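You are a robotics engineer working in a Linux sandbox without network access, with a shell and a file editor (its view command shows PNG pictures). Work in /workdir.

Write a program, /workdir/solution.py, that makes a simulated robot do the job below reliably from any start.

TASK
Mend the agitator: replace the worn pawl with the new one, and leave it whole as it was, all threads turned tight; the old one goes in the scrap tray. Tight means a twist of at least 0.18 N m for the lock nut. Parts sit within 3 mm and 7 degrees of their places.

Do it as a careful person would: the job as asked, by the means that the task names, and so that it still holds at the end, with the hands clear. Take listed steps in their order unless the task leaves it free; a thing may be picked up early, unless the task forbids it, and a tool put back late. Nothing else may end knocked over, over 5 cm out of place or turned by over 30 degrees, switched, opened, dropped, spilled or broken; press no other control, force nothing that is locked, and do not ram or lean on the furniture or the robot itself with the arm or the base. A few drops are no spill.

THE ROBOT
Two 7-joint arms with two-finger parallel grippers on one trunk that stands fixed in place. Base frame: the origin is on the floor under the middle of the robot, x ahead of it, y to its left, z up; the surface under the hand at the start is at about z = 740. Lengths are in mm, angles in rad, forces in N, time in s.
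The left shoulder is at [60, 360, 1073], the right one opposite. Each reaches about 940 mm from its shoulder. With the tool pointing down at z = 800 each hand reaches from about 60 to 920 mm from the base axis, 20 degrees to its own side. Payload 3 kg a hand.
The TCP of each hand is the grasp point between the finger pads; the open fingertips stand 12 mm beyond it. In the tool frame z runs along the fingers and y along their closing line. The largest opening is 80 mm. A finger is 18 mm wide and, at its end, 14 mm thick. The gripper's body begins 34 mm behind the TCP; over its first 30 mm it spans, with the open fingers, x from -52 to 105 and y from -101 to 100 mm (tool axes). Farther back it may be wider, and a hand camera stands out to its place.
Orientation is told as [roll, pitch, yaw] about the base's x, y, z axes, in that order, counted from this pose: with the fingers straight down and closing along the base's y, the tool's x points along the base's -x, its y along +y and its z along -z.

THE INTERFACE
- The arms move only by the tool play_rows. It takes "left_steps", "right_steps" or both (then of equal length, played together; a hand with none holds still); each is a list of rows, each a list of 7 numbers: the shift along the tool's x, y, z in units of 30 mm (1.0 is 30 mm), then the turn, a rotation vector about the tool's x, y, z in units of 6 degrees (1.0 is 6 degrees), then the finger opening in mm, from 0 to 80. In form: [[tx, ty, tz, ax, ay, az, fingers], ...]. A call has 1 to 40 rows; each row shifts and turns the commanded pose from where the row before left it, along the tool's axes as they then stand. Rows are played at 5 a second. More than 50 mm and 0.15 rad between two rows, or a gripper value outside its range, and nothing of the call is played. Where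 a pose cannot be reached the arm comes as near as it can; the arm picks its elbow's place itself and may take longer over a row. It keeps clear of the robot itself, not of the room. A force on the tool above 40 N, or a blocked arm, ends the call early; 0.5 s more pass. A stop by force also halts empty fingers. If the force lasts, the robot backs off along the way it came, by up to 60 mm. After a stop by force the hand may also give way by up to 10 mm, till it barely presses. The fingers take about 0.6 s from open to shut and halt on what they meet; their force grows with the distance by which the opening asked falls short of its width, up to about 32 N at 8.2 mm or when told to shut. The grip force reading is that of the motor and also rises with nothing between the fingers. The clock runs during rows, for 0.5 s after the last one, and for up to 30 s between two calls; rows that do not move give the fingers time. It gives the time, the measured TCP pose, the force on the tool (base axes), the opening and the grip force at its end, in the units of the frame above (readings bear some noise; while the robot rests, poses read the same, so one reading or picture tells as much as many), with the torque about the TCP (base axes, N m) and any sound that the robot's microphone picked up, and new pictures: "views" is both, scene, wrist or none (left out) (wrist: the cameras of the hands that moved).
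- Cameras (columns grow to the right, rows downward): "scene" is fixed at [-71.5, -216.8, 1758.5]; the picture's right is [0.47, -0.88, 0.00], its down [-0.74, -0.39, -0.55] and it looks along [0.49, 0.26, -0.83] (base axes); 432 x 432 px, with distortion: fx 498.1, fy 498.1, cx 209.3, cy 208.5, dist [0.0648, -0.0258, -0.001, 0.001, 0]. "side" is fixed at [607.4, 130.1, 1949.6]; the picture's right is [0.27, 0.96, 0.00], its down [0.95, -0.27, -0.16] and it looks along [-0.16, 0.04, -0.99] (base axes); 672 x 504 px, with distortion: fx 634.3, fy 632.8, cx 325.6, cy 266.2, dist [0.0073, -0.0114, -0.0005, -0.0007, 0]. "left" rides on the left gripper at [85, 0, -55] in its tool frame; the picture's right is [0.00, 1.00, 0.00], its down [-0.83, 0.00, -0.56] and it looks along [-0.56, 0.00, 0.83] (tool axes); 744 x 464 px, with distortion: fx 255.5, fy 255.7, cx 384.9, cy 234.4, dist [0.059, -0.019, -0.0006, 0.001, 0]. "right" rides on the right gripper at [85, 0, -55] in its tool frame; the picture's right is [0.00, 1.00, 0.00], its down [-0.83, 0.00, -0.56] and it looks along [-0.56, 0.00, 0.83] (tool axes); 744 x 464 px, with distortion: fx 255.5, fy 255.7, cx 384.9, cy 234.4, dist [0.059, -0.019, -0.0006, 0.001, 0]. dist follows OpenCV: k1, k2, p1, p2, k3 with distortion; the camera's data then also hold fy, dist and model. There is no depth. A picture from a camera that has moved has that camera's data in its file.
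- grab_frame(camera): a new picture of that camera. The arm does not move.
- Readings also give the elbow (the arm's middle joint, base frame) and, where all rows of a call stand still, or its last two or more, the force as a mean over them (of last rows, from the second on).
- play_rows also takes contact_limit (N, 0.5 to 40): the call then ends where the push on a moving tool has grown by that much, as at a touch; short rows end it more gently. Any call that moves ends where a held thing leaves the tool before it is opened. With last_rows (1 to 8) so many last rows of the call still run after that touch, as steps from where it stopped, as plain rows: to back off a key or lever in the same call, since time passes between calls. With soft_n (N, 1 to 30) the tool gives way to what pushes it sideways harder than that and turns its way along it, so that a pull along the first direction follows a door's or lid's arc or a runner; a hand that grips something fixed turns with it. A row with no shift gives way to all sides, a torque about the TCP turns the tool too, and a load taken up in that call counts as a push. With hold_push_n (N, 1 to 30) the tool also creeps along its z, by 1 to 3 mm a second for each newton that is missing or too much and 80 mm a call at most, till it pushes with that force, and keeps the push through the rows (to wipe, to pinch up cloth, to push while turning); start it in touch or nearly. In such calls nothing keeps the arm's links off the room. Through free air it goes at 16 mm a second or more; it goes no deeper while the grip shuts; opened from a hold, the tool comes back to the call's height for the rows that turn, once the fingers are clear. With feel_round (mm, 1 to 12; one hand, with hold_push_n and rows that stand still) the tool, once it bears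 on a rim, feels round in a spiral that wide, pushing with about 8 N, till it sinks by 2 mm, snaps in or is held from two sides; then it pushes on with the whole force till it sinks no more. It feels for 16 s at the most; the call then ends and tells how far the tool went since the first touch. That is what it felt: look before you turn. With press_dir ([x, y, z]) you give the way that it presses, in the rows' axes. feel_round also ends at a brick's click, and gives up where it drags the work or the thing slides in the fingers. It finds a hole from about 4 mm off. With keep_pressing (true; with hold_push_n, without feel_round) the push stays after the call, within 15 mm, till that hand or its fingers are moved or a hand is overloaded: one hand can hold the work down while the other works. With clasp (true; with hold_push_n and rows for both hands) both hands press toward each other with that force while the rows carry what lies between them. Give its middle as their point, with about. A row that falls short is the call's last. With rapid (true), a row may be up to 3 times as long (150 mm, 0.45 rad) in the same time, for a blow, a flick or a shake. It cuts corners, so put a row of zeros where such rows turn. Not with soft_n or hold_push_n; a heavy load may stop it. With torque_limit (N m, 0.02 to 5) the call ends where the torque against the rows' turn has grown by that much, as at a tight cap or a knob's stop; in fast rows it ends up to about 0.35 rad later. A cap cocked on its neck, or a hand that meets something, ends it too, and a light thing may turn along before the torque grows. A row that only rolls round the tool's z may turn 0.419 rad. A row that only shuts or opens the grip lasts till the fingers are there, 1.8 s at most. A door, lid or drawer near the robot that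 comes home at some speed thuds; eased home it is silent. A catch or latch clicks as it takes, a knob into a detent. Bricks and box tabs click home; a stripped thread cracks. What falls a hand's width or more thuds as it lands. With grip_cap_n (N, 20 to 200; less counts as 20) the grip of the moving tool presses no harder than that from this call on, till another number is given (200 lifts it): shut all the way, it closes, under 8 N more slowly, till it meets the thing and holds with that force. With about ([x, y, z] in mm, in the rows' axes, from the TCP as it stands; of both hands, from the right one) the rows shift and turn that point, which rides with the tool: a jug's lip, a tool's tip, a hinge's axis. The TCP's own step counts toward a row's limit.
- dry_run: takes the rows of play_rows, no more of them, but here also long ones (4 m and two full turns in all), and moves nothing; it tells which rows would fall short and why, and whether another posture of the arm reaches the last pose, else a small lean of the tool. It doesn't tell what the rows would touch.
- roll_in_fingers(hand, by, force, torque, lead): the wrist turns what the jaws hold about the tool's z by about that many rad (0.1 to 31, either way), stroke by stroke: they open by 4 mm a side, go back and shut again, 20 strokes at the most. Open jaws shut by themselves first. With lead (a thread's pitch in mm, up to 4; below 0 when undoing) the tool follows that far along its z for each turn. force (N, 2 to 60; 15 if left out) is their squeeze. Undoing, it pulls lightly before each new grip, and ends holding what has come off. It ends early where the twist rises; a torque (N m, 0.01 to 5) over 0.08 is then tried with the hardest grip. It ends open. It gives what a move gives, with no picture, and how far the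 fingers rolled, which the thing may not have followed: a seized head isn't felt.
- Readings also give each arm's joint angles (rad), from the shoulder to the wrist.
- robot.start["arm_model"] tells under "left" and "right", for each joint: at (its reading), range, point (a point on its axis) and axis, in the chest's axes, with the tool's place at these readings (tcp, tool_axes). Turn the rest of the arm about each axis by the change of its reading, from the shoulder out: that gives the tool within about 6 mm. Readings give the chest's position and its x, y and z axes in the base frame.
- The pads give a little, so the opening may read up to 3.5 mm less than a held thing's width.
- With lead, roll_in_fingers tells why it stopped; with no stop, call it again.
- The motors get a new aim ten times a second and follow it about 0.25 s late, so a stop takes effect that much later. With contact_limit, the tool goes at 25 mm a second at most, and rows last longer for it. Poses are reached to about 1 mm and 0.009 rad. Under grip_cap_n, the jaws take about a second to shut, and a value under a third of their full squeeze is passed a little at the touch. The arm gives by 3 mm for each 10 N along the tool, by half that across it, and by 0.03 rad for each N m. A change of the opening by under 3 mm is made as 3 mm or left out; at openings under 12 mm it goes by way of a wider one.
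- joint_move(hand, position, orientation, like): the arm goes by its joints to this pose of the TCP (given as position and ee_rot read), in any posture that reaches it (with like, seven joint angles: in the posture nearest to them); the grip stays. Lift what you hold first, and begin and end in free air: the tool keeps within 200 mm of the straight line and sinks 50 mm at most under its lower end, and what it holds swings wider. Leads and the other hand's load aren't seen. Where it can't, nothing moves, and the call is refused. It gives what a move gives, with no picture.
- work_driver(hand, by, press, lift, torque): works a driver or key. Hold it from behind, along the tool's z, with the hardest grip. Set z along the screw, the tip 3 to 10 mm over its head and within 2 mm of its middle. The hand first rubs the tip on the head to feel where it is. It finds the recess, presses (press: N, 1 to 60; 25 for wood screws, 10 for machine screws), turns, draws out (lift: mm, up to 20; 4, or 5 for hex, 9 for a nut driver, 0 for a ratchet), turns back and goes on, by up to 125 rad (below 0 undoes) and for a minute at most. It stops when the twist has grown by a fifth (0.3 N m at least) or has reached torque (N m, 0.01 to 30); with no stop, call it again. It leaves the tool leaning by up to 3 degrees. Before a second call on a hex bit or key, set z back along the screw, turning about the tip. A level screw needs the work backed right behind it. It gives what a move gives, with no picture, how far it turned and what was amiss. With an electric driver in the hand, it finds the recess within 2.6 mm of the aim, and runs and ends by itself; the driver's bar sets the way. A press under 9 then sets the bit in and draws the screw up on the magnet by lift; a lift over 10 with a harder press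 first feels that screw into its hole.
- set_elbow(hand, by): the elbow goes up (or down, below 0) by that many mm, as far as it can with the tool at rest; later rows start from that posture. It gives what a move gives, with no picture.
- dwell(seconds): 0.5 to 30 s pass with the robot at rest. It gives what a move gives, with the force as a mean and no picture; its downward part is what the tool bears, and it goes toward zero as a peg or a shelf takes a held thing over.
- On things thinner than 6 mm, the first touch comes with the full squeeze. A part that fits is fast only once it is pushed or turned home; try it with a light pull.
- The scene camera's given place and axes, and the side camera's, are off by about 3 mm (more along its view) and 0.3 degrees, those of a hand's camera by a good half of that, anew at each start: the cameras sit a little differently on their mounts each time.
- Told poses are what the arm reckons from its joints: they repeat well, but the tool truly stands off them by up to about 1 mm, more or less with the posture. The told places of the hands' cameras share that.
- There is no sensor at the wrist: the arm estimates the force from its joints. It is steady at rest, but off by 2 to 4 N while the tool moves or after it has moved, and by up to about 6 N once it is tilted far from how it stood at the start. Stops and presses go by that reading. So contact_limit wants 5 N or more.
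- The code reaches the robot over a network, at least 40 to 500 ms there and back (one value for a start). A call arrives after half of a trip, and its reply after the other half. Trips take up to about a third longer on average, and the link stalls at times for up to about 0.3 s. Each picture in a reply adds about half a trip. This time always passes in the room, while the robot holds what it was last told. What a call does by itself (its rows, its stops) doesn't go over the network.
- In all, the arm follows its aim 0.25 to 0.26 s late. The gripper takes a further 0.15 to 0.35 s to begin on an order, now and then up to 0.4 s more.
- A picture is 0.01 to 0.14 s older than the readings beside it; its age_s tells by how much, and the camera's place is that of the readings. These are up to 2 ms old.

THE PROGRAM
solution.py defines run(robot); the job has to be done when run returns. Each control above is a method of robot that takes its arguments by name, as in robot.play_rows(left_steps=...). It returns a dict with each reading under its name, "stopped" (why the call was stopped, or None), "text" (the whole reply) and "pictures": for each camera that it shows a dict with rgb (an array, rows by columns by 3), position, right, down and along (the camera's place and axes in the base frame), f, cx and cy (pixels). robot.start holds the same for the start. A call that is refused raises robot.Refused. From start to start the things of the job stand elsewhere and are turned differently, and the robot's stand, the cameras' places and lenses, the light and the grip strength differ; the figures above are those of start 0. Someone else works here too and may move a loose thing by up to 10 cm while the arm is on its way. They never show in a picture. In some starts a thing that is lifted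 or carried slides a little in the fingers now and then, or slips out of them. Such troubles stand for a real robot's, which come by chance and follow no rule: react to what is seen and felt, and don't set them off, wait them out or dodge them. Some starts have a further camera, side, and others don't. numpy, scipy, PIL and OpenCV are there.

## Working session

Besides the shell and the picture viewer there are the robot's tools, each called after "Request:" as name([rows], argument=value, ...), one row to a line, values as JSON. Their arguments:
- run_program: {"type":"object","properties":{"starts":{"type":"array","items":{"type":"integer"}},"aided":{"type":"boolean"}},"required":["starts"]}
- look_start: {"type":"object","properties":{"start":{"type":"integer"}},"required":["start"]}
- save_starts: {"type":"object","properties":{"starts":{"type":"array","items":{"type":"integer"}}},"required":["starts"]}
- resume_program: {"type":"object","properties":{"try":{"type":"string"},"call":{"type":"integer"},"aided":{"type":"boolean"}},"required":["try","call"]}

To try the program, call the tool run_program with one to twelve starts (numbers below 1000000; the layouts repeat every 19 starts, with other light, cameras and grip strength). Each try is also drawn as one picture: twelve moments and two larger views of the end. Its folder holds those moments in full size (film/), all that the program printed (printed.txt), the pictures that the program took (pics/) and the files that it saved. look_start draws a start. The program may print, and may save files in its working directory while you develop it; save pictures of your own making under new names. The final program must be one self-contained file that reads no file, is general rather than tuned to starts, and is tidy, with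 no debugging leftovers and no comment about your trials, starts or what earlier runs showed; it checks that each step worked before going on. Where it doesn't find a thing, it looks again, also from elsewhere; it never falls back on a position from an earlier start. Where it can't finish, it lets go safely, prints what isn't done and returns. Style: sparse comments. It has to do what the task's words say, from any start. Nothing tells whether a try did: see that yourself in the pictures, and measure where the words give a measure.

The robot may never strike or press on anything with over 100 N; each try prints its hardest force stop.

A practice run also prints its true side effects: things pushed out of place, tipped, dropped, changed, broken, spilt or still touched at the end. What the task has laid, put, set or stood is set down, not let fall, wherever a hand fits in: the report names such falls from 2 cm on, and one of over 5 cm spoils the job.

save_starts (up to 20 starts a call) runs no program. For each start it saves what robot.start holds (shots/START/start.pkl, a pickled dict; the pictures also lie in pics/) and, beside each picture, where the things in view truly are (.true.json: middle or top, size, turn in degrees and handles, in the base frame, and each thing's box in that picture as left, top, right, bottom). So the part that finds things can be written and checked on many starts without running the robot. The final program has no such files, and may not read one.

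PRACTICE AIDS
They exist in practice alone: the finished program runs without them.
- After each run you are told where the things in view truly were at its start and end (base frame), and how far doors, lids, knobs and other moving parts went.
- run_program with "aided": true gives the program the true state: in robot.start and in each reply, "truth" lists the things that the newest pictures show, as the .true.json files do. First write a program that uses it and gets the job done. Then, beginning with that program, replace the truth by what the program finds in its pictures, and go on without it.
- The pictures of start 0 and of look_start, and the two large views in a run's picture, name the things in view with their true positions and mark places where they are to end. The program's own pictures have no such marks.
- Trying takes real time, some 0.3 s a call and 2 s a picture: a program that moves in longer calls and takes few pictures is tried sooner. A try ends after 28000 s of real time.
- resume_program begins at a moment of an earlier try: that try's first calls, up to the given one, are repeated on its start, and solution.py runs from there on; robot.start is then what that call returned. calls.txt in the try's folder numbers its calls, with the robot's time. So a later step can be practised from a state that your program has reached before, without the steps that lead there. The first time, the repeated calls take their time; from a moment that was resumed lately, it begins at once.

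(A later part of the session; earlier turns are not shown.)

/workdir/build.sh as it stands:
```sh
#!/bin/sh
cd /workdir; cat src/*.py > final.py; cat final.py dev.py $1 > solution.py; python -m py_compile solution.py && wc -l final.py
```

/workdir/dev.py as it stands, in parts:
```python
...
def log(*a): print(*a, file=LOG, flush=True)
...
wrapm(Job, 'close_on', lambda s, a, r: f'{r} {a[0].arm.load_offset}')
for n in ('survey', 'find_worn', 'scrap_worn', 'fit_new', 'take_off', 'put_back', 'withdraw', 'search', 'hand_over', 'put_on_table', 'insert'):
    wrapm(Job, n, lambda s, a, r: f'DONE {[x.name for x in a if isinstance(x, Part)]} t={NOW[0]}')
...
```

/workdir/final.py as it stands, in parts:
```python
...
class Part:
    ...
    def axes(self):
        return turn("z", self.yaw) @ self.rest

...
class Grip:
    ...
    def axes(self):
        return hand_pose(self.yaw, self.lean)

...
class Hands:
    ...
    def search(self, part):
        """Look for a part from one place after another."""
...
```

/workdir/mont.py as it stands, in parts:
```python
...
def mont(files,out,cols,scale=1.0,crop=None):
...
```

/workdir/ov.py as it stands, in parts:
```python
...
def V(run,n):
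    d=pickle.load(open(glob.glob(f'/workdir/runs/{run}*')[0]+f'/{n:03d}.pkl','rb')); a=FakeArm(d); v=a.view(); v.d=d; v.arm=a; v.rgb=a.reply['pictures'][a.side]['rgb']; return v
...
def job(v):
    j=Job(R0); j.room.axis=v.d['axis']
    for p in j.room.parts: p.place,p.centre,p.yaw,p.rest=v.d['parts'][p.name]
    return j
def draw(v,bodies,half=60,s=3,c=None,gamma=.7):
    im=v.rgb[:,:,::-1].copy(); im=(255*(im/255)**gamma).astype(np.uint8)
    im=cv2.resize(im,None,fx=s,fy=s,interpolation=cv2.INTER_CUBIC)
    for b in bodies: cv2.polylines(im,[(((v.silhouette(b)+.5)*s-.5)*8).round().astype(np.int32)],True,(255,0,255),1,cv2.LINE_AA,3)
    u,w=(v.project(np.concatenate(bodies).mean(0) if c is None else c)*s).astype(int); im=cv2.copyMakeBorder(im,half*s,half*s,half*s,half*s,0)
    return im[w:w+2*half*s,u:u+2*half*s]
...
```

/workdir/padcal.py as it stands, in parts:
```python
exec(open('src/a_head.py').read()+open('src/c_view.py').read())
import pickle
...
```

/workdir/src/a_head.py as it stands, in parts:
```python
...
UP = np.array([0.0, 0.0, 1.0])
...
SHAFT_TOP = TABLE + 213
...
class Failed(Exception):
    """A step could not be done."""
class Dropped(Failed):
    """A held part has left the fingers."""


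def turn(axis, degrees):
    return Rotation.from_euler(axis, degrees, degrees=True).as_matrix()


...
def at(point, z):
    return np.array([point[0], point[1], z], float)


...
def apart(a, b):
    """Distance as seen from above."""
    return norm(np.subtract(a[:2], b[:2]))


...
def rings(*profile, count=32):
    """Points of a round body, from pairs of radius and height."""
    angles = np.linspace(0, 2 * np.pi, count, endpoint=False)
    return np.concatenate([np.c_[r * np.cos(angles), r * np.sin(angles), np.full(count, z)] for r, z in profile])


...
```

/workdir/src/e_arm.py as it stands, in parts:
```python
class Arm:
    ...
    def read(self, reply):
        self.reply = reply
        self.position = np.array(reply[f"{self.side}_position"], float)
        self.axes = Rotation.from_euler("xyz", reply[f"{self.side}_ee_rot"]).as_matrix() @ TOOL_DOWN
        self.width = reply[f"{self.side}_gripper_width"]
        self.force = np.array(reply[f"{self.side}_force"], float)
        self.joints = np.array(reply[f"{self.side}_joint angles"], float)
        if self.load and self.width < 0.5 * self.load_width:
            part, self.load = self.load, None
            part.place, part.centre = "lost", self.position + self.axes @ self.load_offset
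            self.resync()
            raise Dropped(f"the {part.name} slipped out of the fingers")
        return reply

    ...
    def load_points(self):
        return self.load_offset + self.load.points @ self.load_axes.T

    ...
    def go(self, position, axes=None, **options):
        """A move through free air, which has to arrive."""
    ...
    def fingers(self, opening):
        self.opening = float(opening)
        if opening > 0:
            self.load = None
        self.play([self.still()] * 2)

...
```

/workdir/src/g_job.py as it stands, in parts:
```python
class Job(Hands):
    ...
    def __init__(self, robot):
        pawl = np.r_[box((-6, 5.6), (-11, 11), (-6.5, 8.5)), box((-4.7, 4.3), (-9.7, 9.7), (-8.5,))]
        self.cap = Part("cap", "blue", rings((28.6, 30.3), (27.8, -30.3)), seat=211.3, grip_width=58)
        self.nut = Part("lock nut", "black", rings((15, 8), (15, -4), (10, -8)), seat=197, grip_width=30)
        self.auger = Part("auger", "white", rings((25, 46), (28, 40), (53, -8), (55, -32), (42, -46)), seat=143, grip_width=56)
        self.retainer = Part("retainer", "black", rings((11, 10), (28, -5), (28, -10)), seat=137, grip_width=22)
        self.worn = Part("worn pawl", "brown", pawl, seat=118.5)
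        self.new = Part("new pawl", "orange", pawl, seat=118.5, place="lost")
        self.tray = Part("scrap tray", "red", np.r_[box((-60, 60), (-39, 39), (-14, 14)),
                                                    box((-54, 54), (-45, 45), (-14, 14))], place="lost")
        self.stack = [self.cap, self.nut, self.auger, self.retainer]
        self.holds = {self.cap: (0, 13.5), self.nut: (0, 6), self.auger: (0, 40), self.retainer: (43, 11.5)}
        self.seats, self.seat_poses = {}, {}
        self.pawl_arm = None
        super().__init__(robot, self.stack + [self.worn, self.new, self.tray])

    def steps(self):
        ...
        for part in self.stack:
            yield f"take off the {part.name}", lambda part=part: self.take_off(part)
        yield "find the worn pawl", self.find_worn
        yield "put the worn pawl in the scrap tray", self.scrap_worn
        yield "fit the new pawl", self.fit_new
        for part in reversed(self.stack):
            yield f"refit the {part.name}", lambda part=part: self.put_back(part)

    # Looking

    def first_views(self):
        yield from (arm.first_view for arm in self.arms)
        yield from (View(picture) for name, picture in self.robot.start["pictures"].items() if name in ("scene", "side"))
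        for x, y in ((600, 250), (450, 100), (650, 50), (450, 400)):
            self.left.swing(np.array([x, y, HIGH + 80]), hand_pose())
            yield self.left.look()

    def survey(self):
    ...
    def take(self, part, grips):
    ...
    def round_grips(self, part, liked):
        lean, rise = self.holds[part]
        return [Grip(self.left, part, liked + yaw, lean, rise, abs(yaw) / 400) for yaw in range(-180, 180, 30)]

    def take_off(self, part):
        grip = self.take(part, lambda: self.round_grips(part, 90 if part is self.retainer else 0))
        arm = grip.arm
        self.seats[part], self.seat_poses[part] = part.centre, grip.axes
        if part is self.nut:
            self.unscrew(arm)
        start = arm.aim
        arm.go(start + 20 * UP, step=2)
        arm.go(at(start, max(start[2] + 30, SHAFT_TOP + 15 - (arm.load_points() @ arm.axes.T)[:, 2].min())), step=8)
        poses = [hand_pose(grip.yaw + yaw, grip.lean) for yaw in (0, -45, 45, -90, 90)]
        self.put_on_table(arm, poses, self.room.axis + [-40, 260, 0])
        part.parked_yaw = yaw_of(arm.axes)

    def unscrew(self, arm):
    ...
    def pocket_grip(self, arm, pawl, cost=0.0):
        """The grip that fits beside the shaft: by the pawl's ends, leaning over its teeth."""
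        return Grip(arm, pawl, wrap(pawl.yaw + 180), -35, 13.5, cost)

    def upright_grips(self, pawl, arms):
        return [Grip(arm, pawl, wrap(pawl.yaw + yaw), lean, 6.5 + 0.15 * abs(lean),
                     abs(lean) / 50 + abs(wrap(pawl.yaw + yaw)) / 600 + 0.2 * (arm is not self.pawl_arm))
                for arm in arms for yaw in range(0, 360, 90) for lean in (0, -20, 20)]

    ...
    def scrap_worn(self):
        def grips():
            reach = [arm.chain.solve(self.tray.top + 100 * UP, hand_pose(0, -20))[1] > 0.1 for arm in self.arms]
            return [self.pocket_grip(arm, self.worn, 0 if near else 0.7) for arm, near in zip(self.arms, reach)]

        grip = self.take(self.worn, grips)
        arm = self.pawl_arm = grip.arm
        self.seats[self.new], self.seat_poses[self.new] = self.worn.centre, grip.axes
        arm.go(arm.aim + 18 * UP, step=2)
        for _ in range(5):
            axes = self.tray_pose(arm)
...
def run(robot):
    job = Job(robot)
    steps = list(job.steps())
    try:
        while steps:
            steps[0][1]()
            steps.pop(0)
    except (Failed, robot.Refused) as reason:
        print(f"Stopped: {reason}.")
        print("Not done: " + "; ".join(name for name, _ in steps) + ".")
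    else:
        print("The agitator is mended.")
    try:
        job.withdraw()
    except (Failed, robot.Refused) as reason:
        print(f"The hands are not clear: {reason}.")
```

View /workdir/v/a.png

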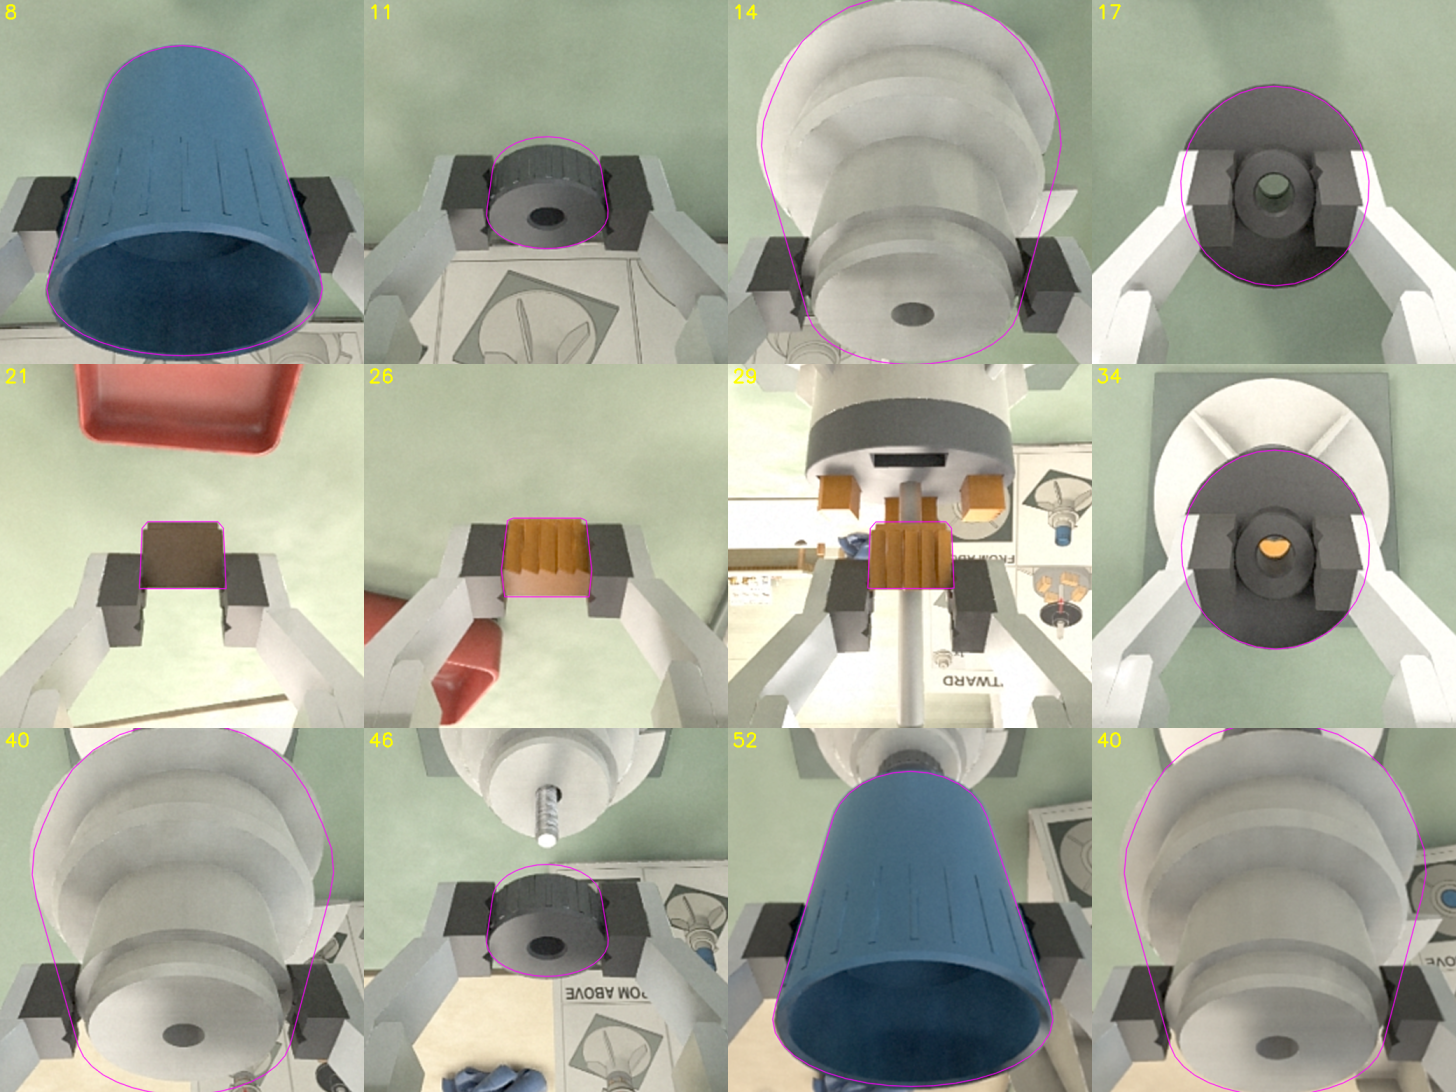

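```bash
cd /workdir && python - <<'E'
def sub(p,a,b):
    s=open(p).read(); assert s.count(a)==1,(p,a,s.count(a)); open(p,'w').write(s.replace(a,b))
sub('src/a_head.py','''    """A held part has left the fingers."""
''','''    """A held part has left the fingers."""

    def __init__(self, arm, part):
        super().__init__(f"the {part.name} slipped out of the fingers")
        self.arm, self.part = arm, part
''')
sub('src/e_arm.py','''        if self.load and self.width < 0.5 * self.load_width:''','''        if self.load and (self.width < 0.5 * self.load_width or "left the tool" in (reply["stopped"] or "")):''')
sub('src/e_arm.py','''Dropped(f"the {part.name} slipped out of the fingers")''','''Dropped(self, part)''')
sub('src/g_job.py','''    # Looking
''','''    def carry_out(self, step):
        for _ in range(5):
            try:
                return step()
            except Dropped as drop:
                print(f"Picking up again: {drop}.")
                self.recover(drop.arm, drop.part)
        raise Failed("parts keep slipping out of the fingers")

    def recover(self, arm, part):
        """Get clear of a part that has slipped and find where it came to rest."""
        arm.fingers(min(80, arm.load_width + 10))
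        arm.go(arm.aim + 40 * UP, step=8)
        self.search(part)

    # Looking
''')
sub('src/g_job.py','''            steps[0][1]()
''','''            job.carry_out(steps[0][1])
''')
sub('src/g_job.py','''        grip = self.take(part, lambda: self.round_grips(part, 90 if part is self.retainer else 0))
        arm = grip.arm
        self.seats[part], self.seat_poses[part] = part.centre, grip.axes
        if part is self.nut:
            self.unscrew(arm)
        start = arm.aim
        arm.go(start + 20 * UP, step=2)
        arm.go(at(start, max(start[2] + 30, SHAFT_TOP + 15 - (arm.load_points() @ arm.axes.T)[:, 2].min())), step=8)
''','''        part.parked_yaw = 90 if part is self.retainer else 0
        if part.place == "table" and apart(part.centre, self.room.axis) > 180 + part.radius:
            return
        grip = self.take(part, lambda: self.round_grips(part, part.parked_yaw))
        arm = grip.arm
        if part not in self.seats:
            self.seats[part], self.seat_poses[part] = part.centre, grip.axes
            if part is self.nut:
                self.unscrew(arm)
            start = arm.aim
            arm.go(start + 20 * UP, step=2)
            arm.go(at(start, max(start[2] + 30, SHAFT_TOP + 15 - (arm.load_points() @ arm.axes.T)[:, 2].min())), step=8)
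''')
sub('src/g_job.py','''            return [self.pocket_grip(arm, self.worn, 0 if near else 0.7) for arm, near in zip(self.arms, reach)]

        grip = self.take(self.worn, grips)
        arm = self.pawl_arm = grip.arm
        self.seats[self.new], self.seat_poses[self.new] = self.worn.centre, grip.axes
        arm.go(arm.aim + 18 * UP, step=2)
''','''            if self.worn.place != "seat":
                return self.upright_grips(self.worn, [arm for arm, near in zip(self.arms, reach) if near] or self.arms)
            return [self.pocket_grip(arm, self.worn, 0 if near else 0.7) for arm, near in zip(self.arms, reach)]

        grip = self.take(self.worn, grips)
        arm = grip.arm
        if self.pawl_arm is None:
            self.pawl_arm, self.seats[self.new], self.seat_poses[self.new] = arm, self.worn.centre, grip.axes
        arm.go(arm.aim + 18 * UP, step=2)
''')
sub('dev.py',"'put_on_table', 'insert'):","'put_on_table', 'insert', 'recover'):")
E
./build.sh; cat > t.py <<'E'
from ov import *
# refine the nut's shape from in-hand and close pictures
from scipy.optimize import minimize
ims=[]
for run,n in [('018_start5',k) for k in (9,10,11,44,45,46)]+[('018_start6',k) for k in (47,48)]:
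    v=V(run,n); j=job(v); t=v.d['truth']['lock nut']; c=np.array(t[0])
    print(n,t,v.d['p'])
    ims.append(draw(v,[c+rings((15,8)),c+rings((15,-2)),c+rings((10,-8))],half=60,s=3,gamma=.5))
mont(ims,'v/a.png',4,.9)
E
python t.py
```

```text
1292 final.py
9 ([610.0, 210.0, 937.0], -90.0, 0) [678.1 209.3 994.7]
10 ([610.0, 210.0, 937.0], -90.0, 0) [609.6 210.4 976.2]
11 ([719.0, 481.0, 794.0], -91.0, 1) [719.  480.5 799.3]
44 ([719.0, 480.0, 748.0], -91.0, 0) [719.8 413.5 805.5]
45 ([719.0, 480.0, 748.0], -91.0, 0) [719.5 480.7 788. ]
46 ([611.0, 210.0, 981.0], -1.0, 0) [610.7 209.8 986.2]
47 ([610.0, 260.0, 937.0], -117.0, 0) [609.7 260.4 976.4]
48 ([610.0, 260.0, 937.0], -117.0, 0) [545.1 240.1 994.6]
```

View /workdir/v/a.png

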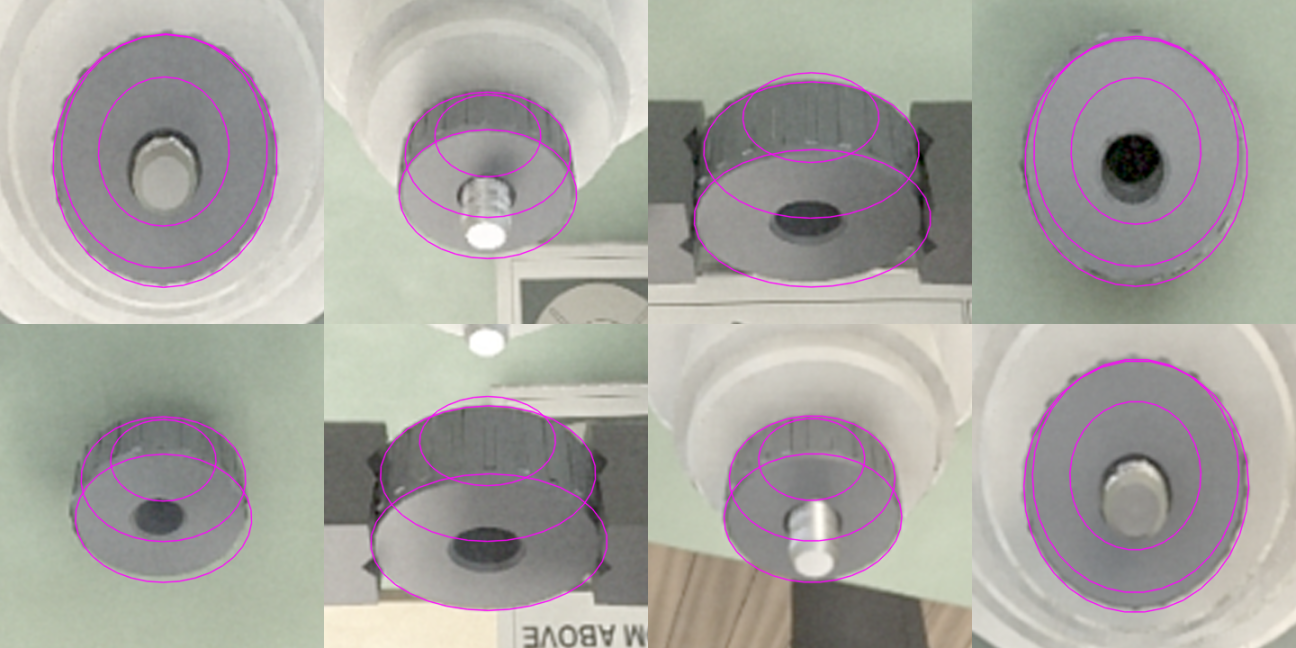

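```bash
cd /workdir && sed -i 's/rings((15, 8), (15, -4), (10, -8))/rings((15.2, 8), (15.2, -2), (7, -8))/' src/g_job.py && ./build.sh
```

```text
1292 final.py
```

Request:
run_program(starts=[9,16,0,1,2,3,7,8,10,13,14,18], aided=true)

```text
start 9: the program ran to its end; ended at 885 s after 279 calls; force stops 0; side effects: none; picture: runs/019_start9/film.png
truly, at the start (base frame, mm): new pawl middle [525.0, -64.0, 748.0], turned 104.0 degrees; agitator auger middle [610.0, 160.0, 883.0], turned -90.0 degrees; softener cap middle [610.0, 160.0, 952.0], turned -90.0 degrees; scrap tray top [684.0, -19.0, 744.0], turned -180.0 degrees; agitator base middle [610.0, 160.0, 847.0], turned -90.0 degrees; scrap tray middle [684.0, -19.0, 754.0], turned -180.0 degrees
truly, at the end (base frame, mm): new pawl middle [583.0, 161.0, 858.0], turned 180.0 degrees; agitator auger middle [611.0, 160.0, 883.0], turned -90.0 degrees; softener cap middle [610.0, 160.0, 952.0], turned -90.0 degrees; worn pawl middle [685.0, -30.0, 750.0], turned 102.0 degrees; scrap tray top [684.0, -19.0, 744.0], turned -180.0 degrees
The agitator is mended.

start 16: the program ran to its end; ended at 490 s after 177 calls; force stops 0; side effects: none; picture: runs/019_start16/film.png
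truly, at the start (base frame, mm): new pawl middle [423.0, -5.0, 748.0], turned 131.0 degrees; agitator auger middle [510.0, 160.0, 883.0], turned -90.0 degrees; softener cap middle [510.0, 160.0, 952.0], turned -90.0 degrees; scrap tray top [479.0, -151.0, 744.0], turned -11.0 degrees; agitator base middle [510.0, 160.0, 847.0], turned -90.0 degrees
truly, at the end (base frame, mm): new pawl middle [691.0, -30.0, 748.0], turned -180.0 degrees; ratchet pawl middle [510.0, 134.0, 858.0], turned -90.0 degrees; ratchet pawl middle [536.0, 160.0, 858.0], turned 0.0 degrees; ratchet pawl middle [510.0, 186.0, 858.0], turned 90.0 degrees; pawl retainer middle [391.0, 539.0, 750.0], turned -90.0 degrees; agitator auger middle [810.0, 209.0, 786.0], turned -90.0 degrees; lock nut middle [481.0, 599.0, 748.0], turned -97.0 degrees; softener cap middle [450.0, 450.0, 770.0], turned -90.0 degrees; worn pawl middle [481.0, -141.0, 750.0], turned -100.0 degrees; scrap tray top [479.0, -151.0, 744.0], turned -11.0 degrees
Stopped: the new pawl does not go into its place.
Not done: fit the new pawl; refit the retainer; refit the auger; refit the lock nut; refit the cap.

start 0: the program ran to its end; ended at 438 s after 152 calls; force stops 0; side effects: none; picture: runs/019_start0/film.png
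truly, at the start (base frame, mm): new pawl middle [352.0, -161.0, 748.0], turned -77.0 degrees; agitator auger middle [460.0, 110.0, 883.0], turned -90.0 degrees; softener cap middle [460.0, 110.0, 952.0], turned -90.0 degrees; scrap tray top [649.0, -118.0, 744.0], turned -112.0 degrees; scrap tray middle [649.0, -118.0, 754.0], turned -112.0 degrees
truly, at the end (base frame, mm): new pawl middle [450.0, -330.0, 748.0], turned -150.0 degrees; ratchet pawl middle [460.0, 84.0, 858.0], turned -90.0 degrees; ratchet pawl middle [486.0, 110.0, 858.0], turned 0.0 degrees; ratchet pawl middle [460.0, 136.0, 858.0], turned 90.0 degrees; pawl retainer middle [300.0, 360.0, 750.0], turned -180.0 degrees; agitator auger middle [541.0, 600.0, 786.0], turned -90.0 degrees; lock nut middle [419.0, 569.0, 748.0], turned -91.0 degrees; softener cap middle [450.0, 420.0, 770.0], turned -90.0 degrees; worn pawl middle [659.0, -123.0, 750.0], turned 160.0 degrees; scrap tray top [649.0, -118.0, 744.0], turned -112.0 degrees
Stopped: the right hand could not get to [ 448. -331.  790.].
Not done: fit the new pawl; refit the retainer; refit the auger; refit the lock nut; refit the cap.

start 1: the program ran to its end; ended at 353 s after 99 calls; force stops 0; side effects: none; picture: runs/019_start1/film.png
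truly, at the start (base frame, mm): new pawl middle [565.0, -59.0, 748.0], turned 7.0 degrees; agitator auger middle [660.0, 160.0, 883.0], turned -90.0 degrees; softener cap middle [660.0, 160.0, 952.0], turned -90.0 degrees; scrap tray top [861.0, -110.0, 744.0], turned -67.0 degrees
truly, at the end (base frame, mm): new pawl middle [565.0, -59.0, 748.0], turned 7.0 degrees; agitator auger middle [660.0, 160.0, 883.0], turned -90.0 degrees; lock nut middle [539.0, 570.0, 748.0], turned -90.0 degrees; softener cap middle [630.0, 450.0, 770.0], turned -90.0 degrees; scrap tray top [861.0, -110.0, 744.0], turned -67.0 degrees
Picking up again: the auger slipped out of the fingers.
Stopped: the auger could not be found.
Not done: take off the auger; take off the retainer; find the worn pawl; put the worn pawl in the scrap tray; fit the new pawl; refit the retainer; refit the auger; refit the lock nut; refit the cap.

start 2: the program ran to its end; ended at 759 s after 267 calls; force stops 0; side effects: none; picture: runs/019_start2/film.png
truly, at the start (base frame, mm): new pawl middle [460.0, 172.0, 748.0], turned -27.0 degrees; agitator auger middle [660.0, 260.0, 883.0], turned -90.0 degrees; softener cap middle [660.0, 260.0, 952.0], turned -90.0 degrees; scrap tray top [684.0, 23.0, 744.0], turned -17.0 degrees; scrap tray middle [684.0, 23.0, 754.0], turned -17.0 degrees
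truly, at the end (base frame, mm): new pawl middle [633.0, 260.0, 858.0], turned -180.0 degrees; agitator auger middle [661.0, 260.0, 883.0], turned -92.0 degrees; softener cap middle [660.0, 260.0, 952.0], turned 0.0 degrees; worn pawl middle [689.0, 32.0, 750.0], turned -120.0 degrees; scrap tray top [685.0, 23.0, 744.0], turned -17.0 degrees
The agitator is mended.

start 3: the program ran to its end; ended at 796 s after 278 calls; force stops 0; side effects: none; picture: runs/019_start3/film.png
truly, at the start (base frame, mm): new pawl middle [575.0, 1.0, 748.0], turned 112.0 degrees; agitator auger middle [560.0, 160.0, 883.0], turned -90.0 degrees; softener cap middle [560.0, 160.0, 952.0], turned -90.0 degrees; scrap tray top [503.0, -96.0, 744.0], turned -84.0 degrees; scrap tray middle [503.0, -96.0, 754.0], turned -84.0 degrees
truly, at the end (base frame, mm): new pawl middle [534.0, 160.0, 858.0], turned 180.0 degrees; agitator auger middle [560.0, 161.0, 883.0], turned 158.0 degrees; softener cap middle [560.0, 161.0, 952.0], turned -90.0 degrees; worn pawl middle [513.0, -97.0, 750.0], turned -180.0 degrees; scrap tray top [503.0, -96.0, 744.0], turned -84.0 degrees
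The agitator is mended.

start 7: the program ran to its end; ended at 420 s after 155 calls; force stops 0; side effects: none; picture: runs/019_start7/film.png
truly, at the start (base frame, mm): new pawl middle [593.0, -22.0, 748.0], turned -7.0 degrees; agitator auger middle [660.0, 310.0, 883.0], turned -90.0 degrees; softener cap middle [660.0, 310.0, 952.0], turned -90.0 degrees; scrap tray top [727.0, 94.0, 744.0], turned -60.0 degrees
truly, at the end (base frame, mm): new pawl middle [634.0, 310.0, 858.0], turned -180.0 degrees; ratchet pawl middle [660.0, 284.0, 858.0], turned -90.0 degrees; ratchet pawl middle [686.0, 310.0, 858.0], turned 0.0 degrees; ratchet pawl middle [660.0, 336.0, 858.0], turned 90.0 degrees; pawl retainer middle [539.0, 570.0, 750.0], turned -45.0 degrees; agitator auger middle [601.0, 780.0, 786.0], turned -90.0 degrees; lock nut middle [780.0, 569.0, 748.0], turned -90.0 degrees; softener cap middle [630.0, 601.0, 770.0], turned -90.0 degrees; worn pawl middle [737.0, 97.0, 750.0], turned -160.0 degrees; scrap tray top [728.0, 94.0, 744.0], turned -60.0 degrees
Stopped: no hand can get at the retainer.
Not done: refit the retainer; refit the auger; refit the lock nut; refit the cap.

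start 8: the program ran to its end; ended at 388 s after 109 calls; force stops 0; side effects: ag retainer is still touched; picture: runs/019_start8/film.png
truly, at the start (base frame, mm): new pawl middle [820.0, 2.0, 748.0], turned -148.0 degrees; agitator auger middle [760.0, 210.0, 883.0], turned -90.0 degrees; softener cap middle [760.0, 210.0, 952.0], turned -90.0 degrees; scrap tray top [706.0, -110.0, 744.0], turned -147.0 degrees
truly, at the end (base frame, mm): new pawl middle [820.0, 2.0, 748.0], turned -148.0 degrees; ratchet pawl middle [760.0, 184.0, 858.0], turned -90.0 degrees; ratchet pawl middle [786.0, 210.0, 858.0], turned 0.0 degrees; ratchet pawl middle [760.0, 236.0, 858.0], turned 90.0 degrees; pawl retainer middle [760.0, 211.0, 1088.0], turned -90.0 degrees; agitator auger middle [660.0, 661.0, 786.0], turned -85.0 degrees; softener cap middle [720.0, 490.0, 770.0], turned -87.0 degrees; worn pawl middle [734.0, 210.0, 858.0], turned 180.0 degrees; scrap tray top [706.0, -110.0, 744.0], turned -147.0 degrees; agitator base middle [760.0, 210.0, 847.0], turned -90.0 degrees
Picking up again: the auger slipped out of the fingers.
Stopped: it found no way there; nothing moved.
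Not done: take off the retainer; find the worn pawl; put the worn pawl in the scrap tray; fit the new pawl; refit the retainer; refit the auger; refit the lock nut; refit the cap.
The hands are not clear: there is no free place for the retainer.

start 10: the program ran to its end; ended at 329 s after 93 calls; force stops 0; side effects: none; picture: runs/019_start10/film.png
truly, at the start (base frame, mm): new pawl middle [573.0, -141.0, 748.0], turned -61.0 degrees; agitator auger middle [760.0, 110.0, 883.0], turned -90.0 degrees; softener cap middle [760.0, 110.0, 952.0], turned -90.0 degrees; scrap tray top [823.0, -106.0, 744.0], turned 166.0 degrees
truly, at the end (base frame, mm): new pawl middle [573.0, -141.0, 748.0], turned -61.0 degrees; ratchet pawl middle [760.0, 84.0, 858.0], turned -90.0 degrees; ratchet pawl middle [786.0, 110.0, 858.0], turned 0.0 degrees; ratchet pawl middle [760.0, 136.0, 858.0], turned 90.0 degrees; pawl retainer middle [660.0, -242.0, 750.0], turned -90.0 degrees; agitator auger middle [751.0, 539.0, 786.0], turned -90.0 degrees; lock nut middle [630.0, 510.0, 748.0], turned -84.0 degrees; softener cap middle [722.0, 390.0, 770.0], turned -91.0 degrees; worn pawl middle [734.0, 110.0, 858.0], turned 180.0 degrees; scrap tray top [823.0, -106.0, 744.0], turned 166.0 degrees
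Stopped: it found no way there; nothing moved.
Not done: take off the retainer; find the worn pawl; put the worn pawl in the scrap tray; fit the new pawl; refit the retainer; refit the auger; refit the lock nut; refit the cap.

start 13: the program ran to its end; ended at 779 s after 265 calls; force stops 0; side effects: none; picture: runs/019_start13/film.png
truly, at the start (base frame, mm): new pawl middle [672.0, -68.0, 748.0], turned 157.0 degrees; agitator auger middle [660.0, 260.0, 883.0], turned -90.0 degrees; softener cap middle [660.0, 260.0, 952.0], turned -90.0 degrees; scrap tray top [609.0, 76.0, 744.0], turned -169.0 degrees
truly, at the end (base frame, mm): new pawl middle [634.0, 260.0, 858.0], turned -180.0 degrees; agitator auger middle [659.0, 260.0, 883.0], turned -60.0 degrees; softener cap middle [660.0, 260.0, 952.0], turned -90.0 degrees; worn pawl middle [610.0, 86.0, 750.0], turned -80.0 degrees; scrap tray top [609.0, 76.0, 744.0], turned -169.0 degrees
The agitator is mended.

start 14: the program ran to its end; ended at 485 s after 180 calls; force stops 0; side effects: none; picture: runs/019_start14/film.png
truly, at the start (base frame, mm): new pawl middle [400.0, 110.0, 748.0], turned 127.0 degrees; agitator auger middle [560.0, 110.0, 883.0], turned -90.0 degrees; softener cap middle [560.0, 110.0, 952.0], turned -90.0 degrees; scrap tray top [493.0, -198.0, 744.0], turned -52.0 degrees; agitator base middle [560.0, 110.0, 847.0], turned -90.0 degrees; scrap tray middle [493.0, -198.0, 754.0], turned -52.0 degrees
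truly, at the end (base frame, mm): new pawl middle [533.0, 110.0, 858.0], turned -180.0 degrees; ratchet pawl middle [560.0, 84.0, 858.0], turned -90.0 degrees; ratchet pawl middle [586.0, 110.0, 858.0], turned 0.0 degrees; ratchet pawl middle [560.0, 136.0, 858.0], turned 90.0 degrees; pawl retainer middle [659.0, 600.0, 750.0], turned -90.0 degrees; agitator auger middle [482.0, 569.0, 786.0], turned -90.0 degrees; lock nut middle [630.0, 480.0, 748.0], turned -91.0 degrees; softener cap middle [509.0, 389.0, 770.0], turned -90.0 degrees; worn pawl middle [502.0, -192.0, 750.0], turned -140.0 degrees; scrap tray top [493.0, -198.0, 744.0], turned -52.0 degrees
Stopped: the left hand could not get to [659. 684. 896.].
Not done: refit the retainer; refit the auger; refit the lock nut; refit the cap.

start 18: the program ran to its end; ended at 574 s after 229 calls; force stops 0; side effects: none; picture: runs/019_start18/film.png
truly, at the start (base frame, mm): new pawl middle [602.0, -135.0, 748.0], turned -130.0 degrees; agitator auger middle [660.0, 110.0, 883.0], turned -90.0 degrees; softener cap middle [660.0, 110.0, 952.0], turned -90.0 degrees; scrap tray top [772.0, -157.0, 744.0], turned -64.0 degrees; scrap tray middle [772.0, -157.0, 754.0], turned -64.0 degrees; agitator base middle [660.0, 110.0, 847.0], turned -90.0 degrees
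truly, at the end (base frame, mm): new pawl middle [634.0, 109.0, 858.0], turned -180.0 degrees; ratchet pawl middle [660.0, 83.0, 858.0], turned -90.0 degrees; ratchet pawl middle [687.0, 109.0, 858.0], turned 0.0 degrees; pawl retainer middle [659.0, 110.0, 877.0], turned -96.0 degrees; agitator auger middle [570.0, -150.0, 786.0], turned -94.0 degrees; lock nut middle [779.0, 360.0, 748.0], turned -90.0 degrees; softener cap middle [631.0, 390.0, 770.0], turned -91.0 degrees; worn pawl middle [784.0, -155.0, 750.0], turned -160.0 degrees; scrap tray top [772.0, -157.0, 744.0], turned -64.0 degrees
Stopped: the auger does not go into its place.
Not done: refit the auger; refit the lock nut; refit the cap.
```

```bash
cd /workdir && cat > why.sh <<'E'
#!/bin/sh
# why.sh run start [before] [after] [match number]
f=$(ls -d /workdir/runs/$1_start$2)/log.txt
n=$(grep -n '^!!' $f | sed -n "${5:-1}p" | cut -d: -f1)
sed -n "$((n-${3:-8})),$((n+${4:-0}))p" $f | sed 's/; the commanded pose.*//; s/the force on the tool changed by as much as was asked/TOUCH/; s/  */ /g' | cut -c1-${W:-250}
E
chmod +x why.sh; for s in 0 14 8 10; do echo == $s; ./why.sh 019 $s 7 3; done
```

```text
== 0
 #144 426s r play [ 431. -340.5 896.2] y30 l-35 w38.1 F[1.2 1.5 0.7] q[ 1.4 -0.7 -1.3 3. 0.9 -0.4 -1.5] 
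 #145 427s r play [ 431. -340.4 896.6] y30 l-35 w38.1 F[1.2 1.5 0.8] q[ 1.4 -0.7 -1.3 3. 0.9 -0.4 -1.5] {'views': 'wrist'} 
 truth new pawl [450.0, -330.0, 748.0] -150.0 0
 pic 27 
 #146 428s r play [ 441.9 -334.3 830.4] y30 l-35 w38.1 F[1.3 2.1 0.5] q[ 2. -0.5 -2.2 3. -0. -0.6 -0.8] right hand out of reach, approached as far as the arm can: row 3 (row 3: joint 6 at its end (1 is at the shoulder); short by 13.0 mm and 0.0 rad)
 #147 429s r play [ 441.9 -334.5 830.3] y30 l-35 w38.1 F[1.3 1.5 0.3] q[ 2. -0.5 -2.2 3. -0. -0.6 -0.8] 
 #148 430s r play [ 442.7 -333.4 827.2] y31 l-35 w38.1 F[ 1.2 2.3 -0.2] q[ 2. -0.6 -2.2 3. -0. -0.6 -0.9] right hand out of reach, approached as far as the arm can: row 1 (row 1: joint 6 at its end (1 is at the shoulder); short by 18.0 mm and 0.0 rad
!! inspect Failed the right hand could not get to [ 448. -331. 790.]
!! fit_new Failed the right hand could not get to [ 448. -331. 790.]
 #149 432s l play [ 380. 519.9 1149.9] y-0 l0 w47.2 F[-0.9 -0.8 1. ] q[-0.4 -0.6 -0. 2.5 -0. 1.3 -0.5] 
 #150 433s r play [ 442.8 -333.5 827.2] y30 l-35 w50.1 F[ 1.2 2.5 -0.5] q[ 2. -0.6 -2.2 3. -0. -0.6 -0.9] 
== 14
 #173 470s l play [551.7 477.6 896.6] y-60 l43 w45.1 F[-1.2 0. -1.7] q[ 0. 0.3 -0. 2.1 -0.7 1.2 -0.6] {'views': 'wrist'} 
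 pic 32 
* track auger table [483.6 571. 786. ] yaw -0 ERR [1.6 2. 0. ] 90
* track retainer table [659.4 600.8 750. ] yaw 0 ERR [0.4 0.8 0. ] 90
* inspect False left yaw -60 lean 43 retainer table [659.4 600.8 750. ] yaw 0 ERR [0.4 0.8 0. ] 90 (0.1cpu)
 #175 475s l play [638.2 638.3 896.8] y58 l43 w45.1 F[ 2.8 -1.2 -1.1] q[-0.5 1. -0.2 0.9 0.5 1.9 0.4] the left wrist leant on something, up to 39 N | stops so far: 1 | stopped in row 17 (left hand): the arm was blocked
 #176 476s l play [638.6 638.2 896.2] y58 l43 w45.1 F[ 2.6 -1.9 -0.1] q[-0.5 1. -0.2 0.9 0.4 1.9 0.4] the left wrist leant on something, up to 14 N | stops so far: 1
!! inspect Failed the left hand could not get to [659. 684. 896.]
!! put_back Failed the left hand could not get to [659. 684. 896.]
 #177 478s l play [637.6 638.3 896.3] y58 l43 w57.2 F[ 1.8 -1.3 -1.4] q[-0.5 1. -0.2 1. 0.4 1.9 0.4] the left wrist leant on something, up to 6 N | stops so far: 1
 #178 479s r play [ 380.1 -520.1 1149.6] y0 l-0 w50.2 F[-2.9 -0.6 0. ] q[-0.4 -0.6 -0. 2.5 -0. 1.3 -0.5] stops so far: 1
== 8
 #62 302s l play [760.5 210.2 922.9] y-0 l0 w79.9 F[-0.5 0.8 1. ] q[ 0.2 0.7 0. 1.5 -0. 1. 0.2] {'contact_limit': 6} 
 #63 305s l play [760.4 210.4 923.1] y0 l-0 w55.8 F[-0.1 0.5 0.1] q[ 0.2 0.7 0. 1.5 -0. 1. 0.2] 
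* close_on True [-0.1 -0. 40.5] (0.0cpu)
 #64 308s l play [760.5 209.9 943.1] y0 l-0 w55.8 F[ 1.9 -0.5 -1.4] q[ 0.2 0.6 0. 1.5 -0. 1. 0.2] 
 #65 311s l play [ 760.7 210.1 1055.3] y0 l0 w55.8 F[ 0.2 -0.5 -0.1] q[ 0.2 0.6 0. 1.3 -0. 1.3 0.2] 
 #67 313s l play [ 760.8 210.2 1095.5] y0 l0 w55.8 F[-1. 0. -1.5] q[ 0.2 0.6 0. 1.2 -0. 1.4 0.2] 
 #68 316s l play [712.5 424.5 990. ] y0 l0 w0.0 F[-0.6 -0.4 0.6] q[-0.1 0.4 -0. 1.7 0. 1. -0.1] heard: thud | stopped in row 10 (left hand): the held thing left the tool
!! put_on_table Dropped the auger slipped out of the fingers
!! take_off Dropped the auger slipped out of the fingers
 #69 318s l play [712.5 424.5 989.7] y0 l0 w65.6 F[-0.6 0.2 0.3] q[-0.1 0.4 -0. 1.7 0. 1. -0.1] 
 #70 320s l play [ 712.3 424.6 1030.4] y0 l0 w65.6 F[-0.2 0. -0.9] q[-0.1 0.4 -0. 1.7 0. 1.1 -0.1] 
== 10
 #78 302s l play [760.1 112. 888.8] y90 l43 w21.1 F[ 0.6 2. -0.7] q[0.1 0.8 0.2 1.5 0.8 0.9 1.2] 
* close_on True [-6.7 -0. 9.9] (0.0cpu)
 #79 304s l play [760.6 112.7 909.3] y90 l43 w21.1 F[-1. 0.7 -1.7] q[0.1 0.8 0.2 1.5 0.8 0.9 1.3] 
 #80 307s l play [760.3 112.8 989.8] y90 l43 w21.1 F[-0.7 0.3 -3.2] q[0.1 0.6 0.2 1.5 0.8 1. 1.4] 
 #81 DRY left hand would fall short: row 3, 4, 5, 6, 7, 8, 9, 10, 11, 12 (row 3: the arm is stretched; short by 24.0 mm and 0.384 rad; another posture of the arm reaches
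 #82 308s l play [ 760.4 112.5 1009.4] y90 l43 w21.1 F[-2.7 1.6 -1.9] q[0.1 0.6 0.2 1.5 0.8 1. 1.4] 
 #83 310s l play [ 760.5 112.8 1100.5] y90 l43 w21.1 F[ 0. 1.2 -1.7] q[0.1 0.5 0.2 1.4 0.7 1.2 1.5] 
!! put_on_table Refused it found no way there; nothing moved
!! take_off Refused it found no way there; nothing moved
 #85 310s l play [ 760.5 112.8 1100.2] y90 l43 w21.1 F[ 0.1 1.2 -1.7] q[0.1 0.5 0.2 1.4 0.7 1.2 1.5] 
 #87 316s l play [ 659.1 -239.7 807.7] y90 l43 w21.1 F[-1.7 -0.2 -1.4] q[0.6 1.2 0.2 1. 0.7 0.6 1.7] 
```

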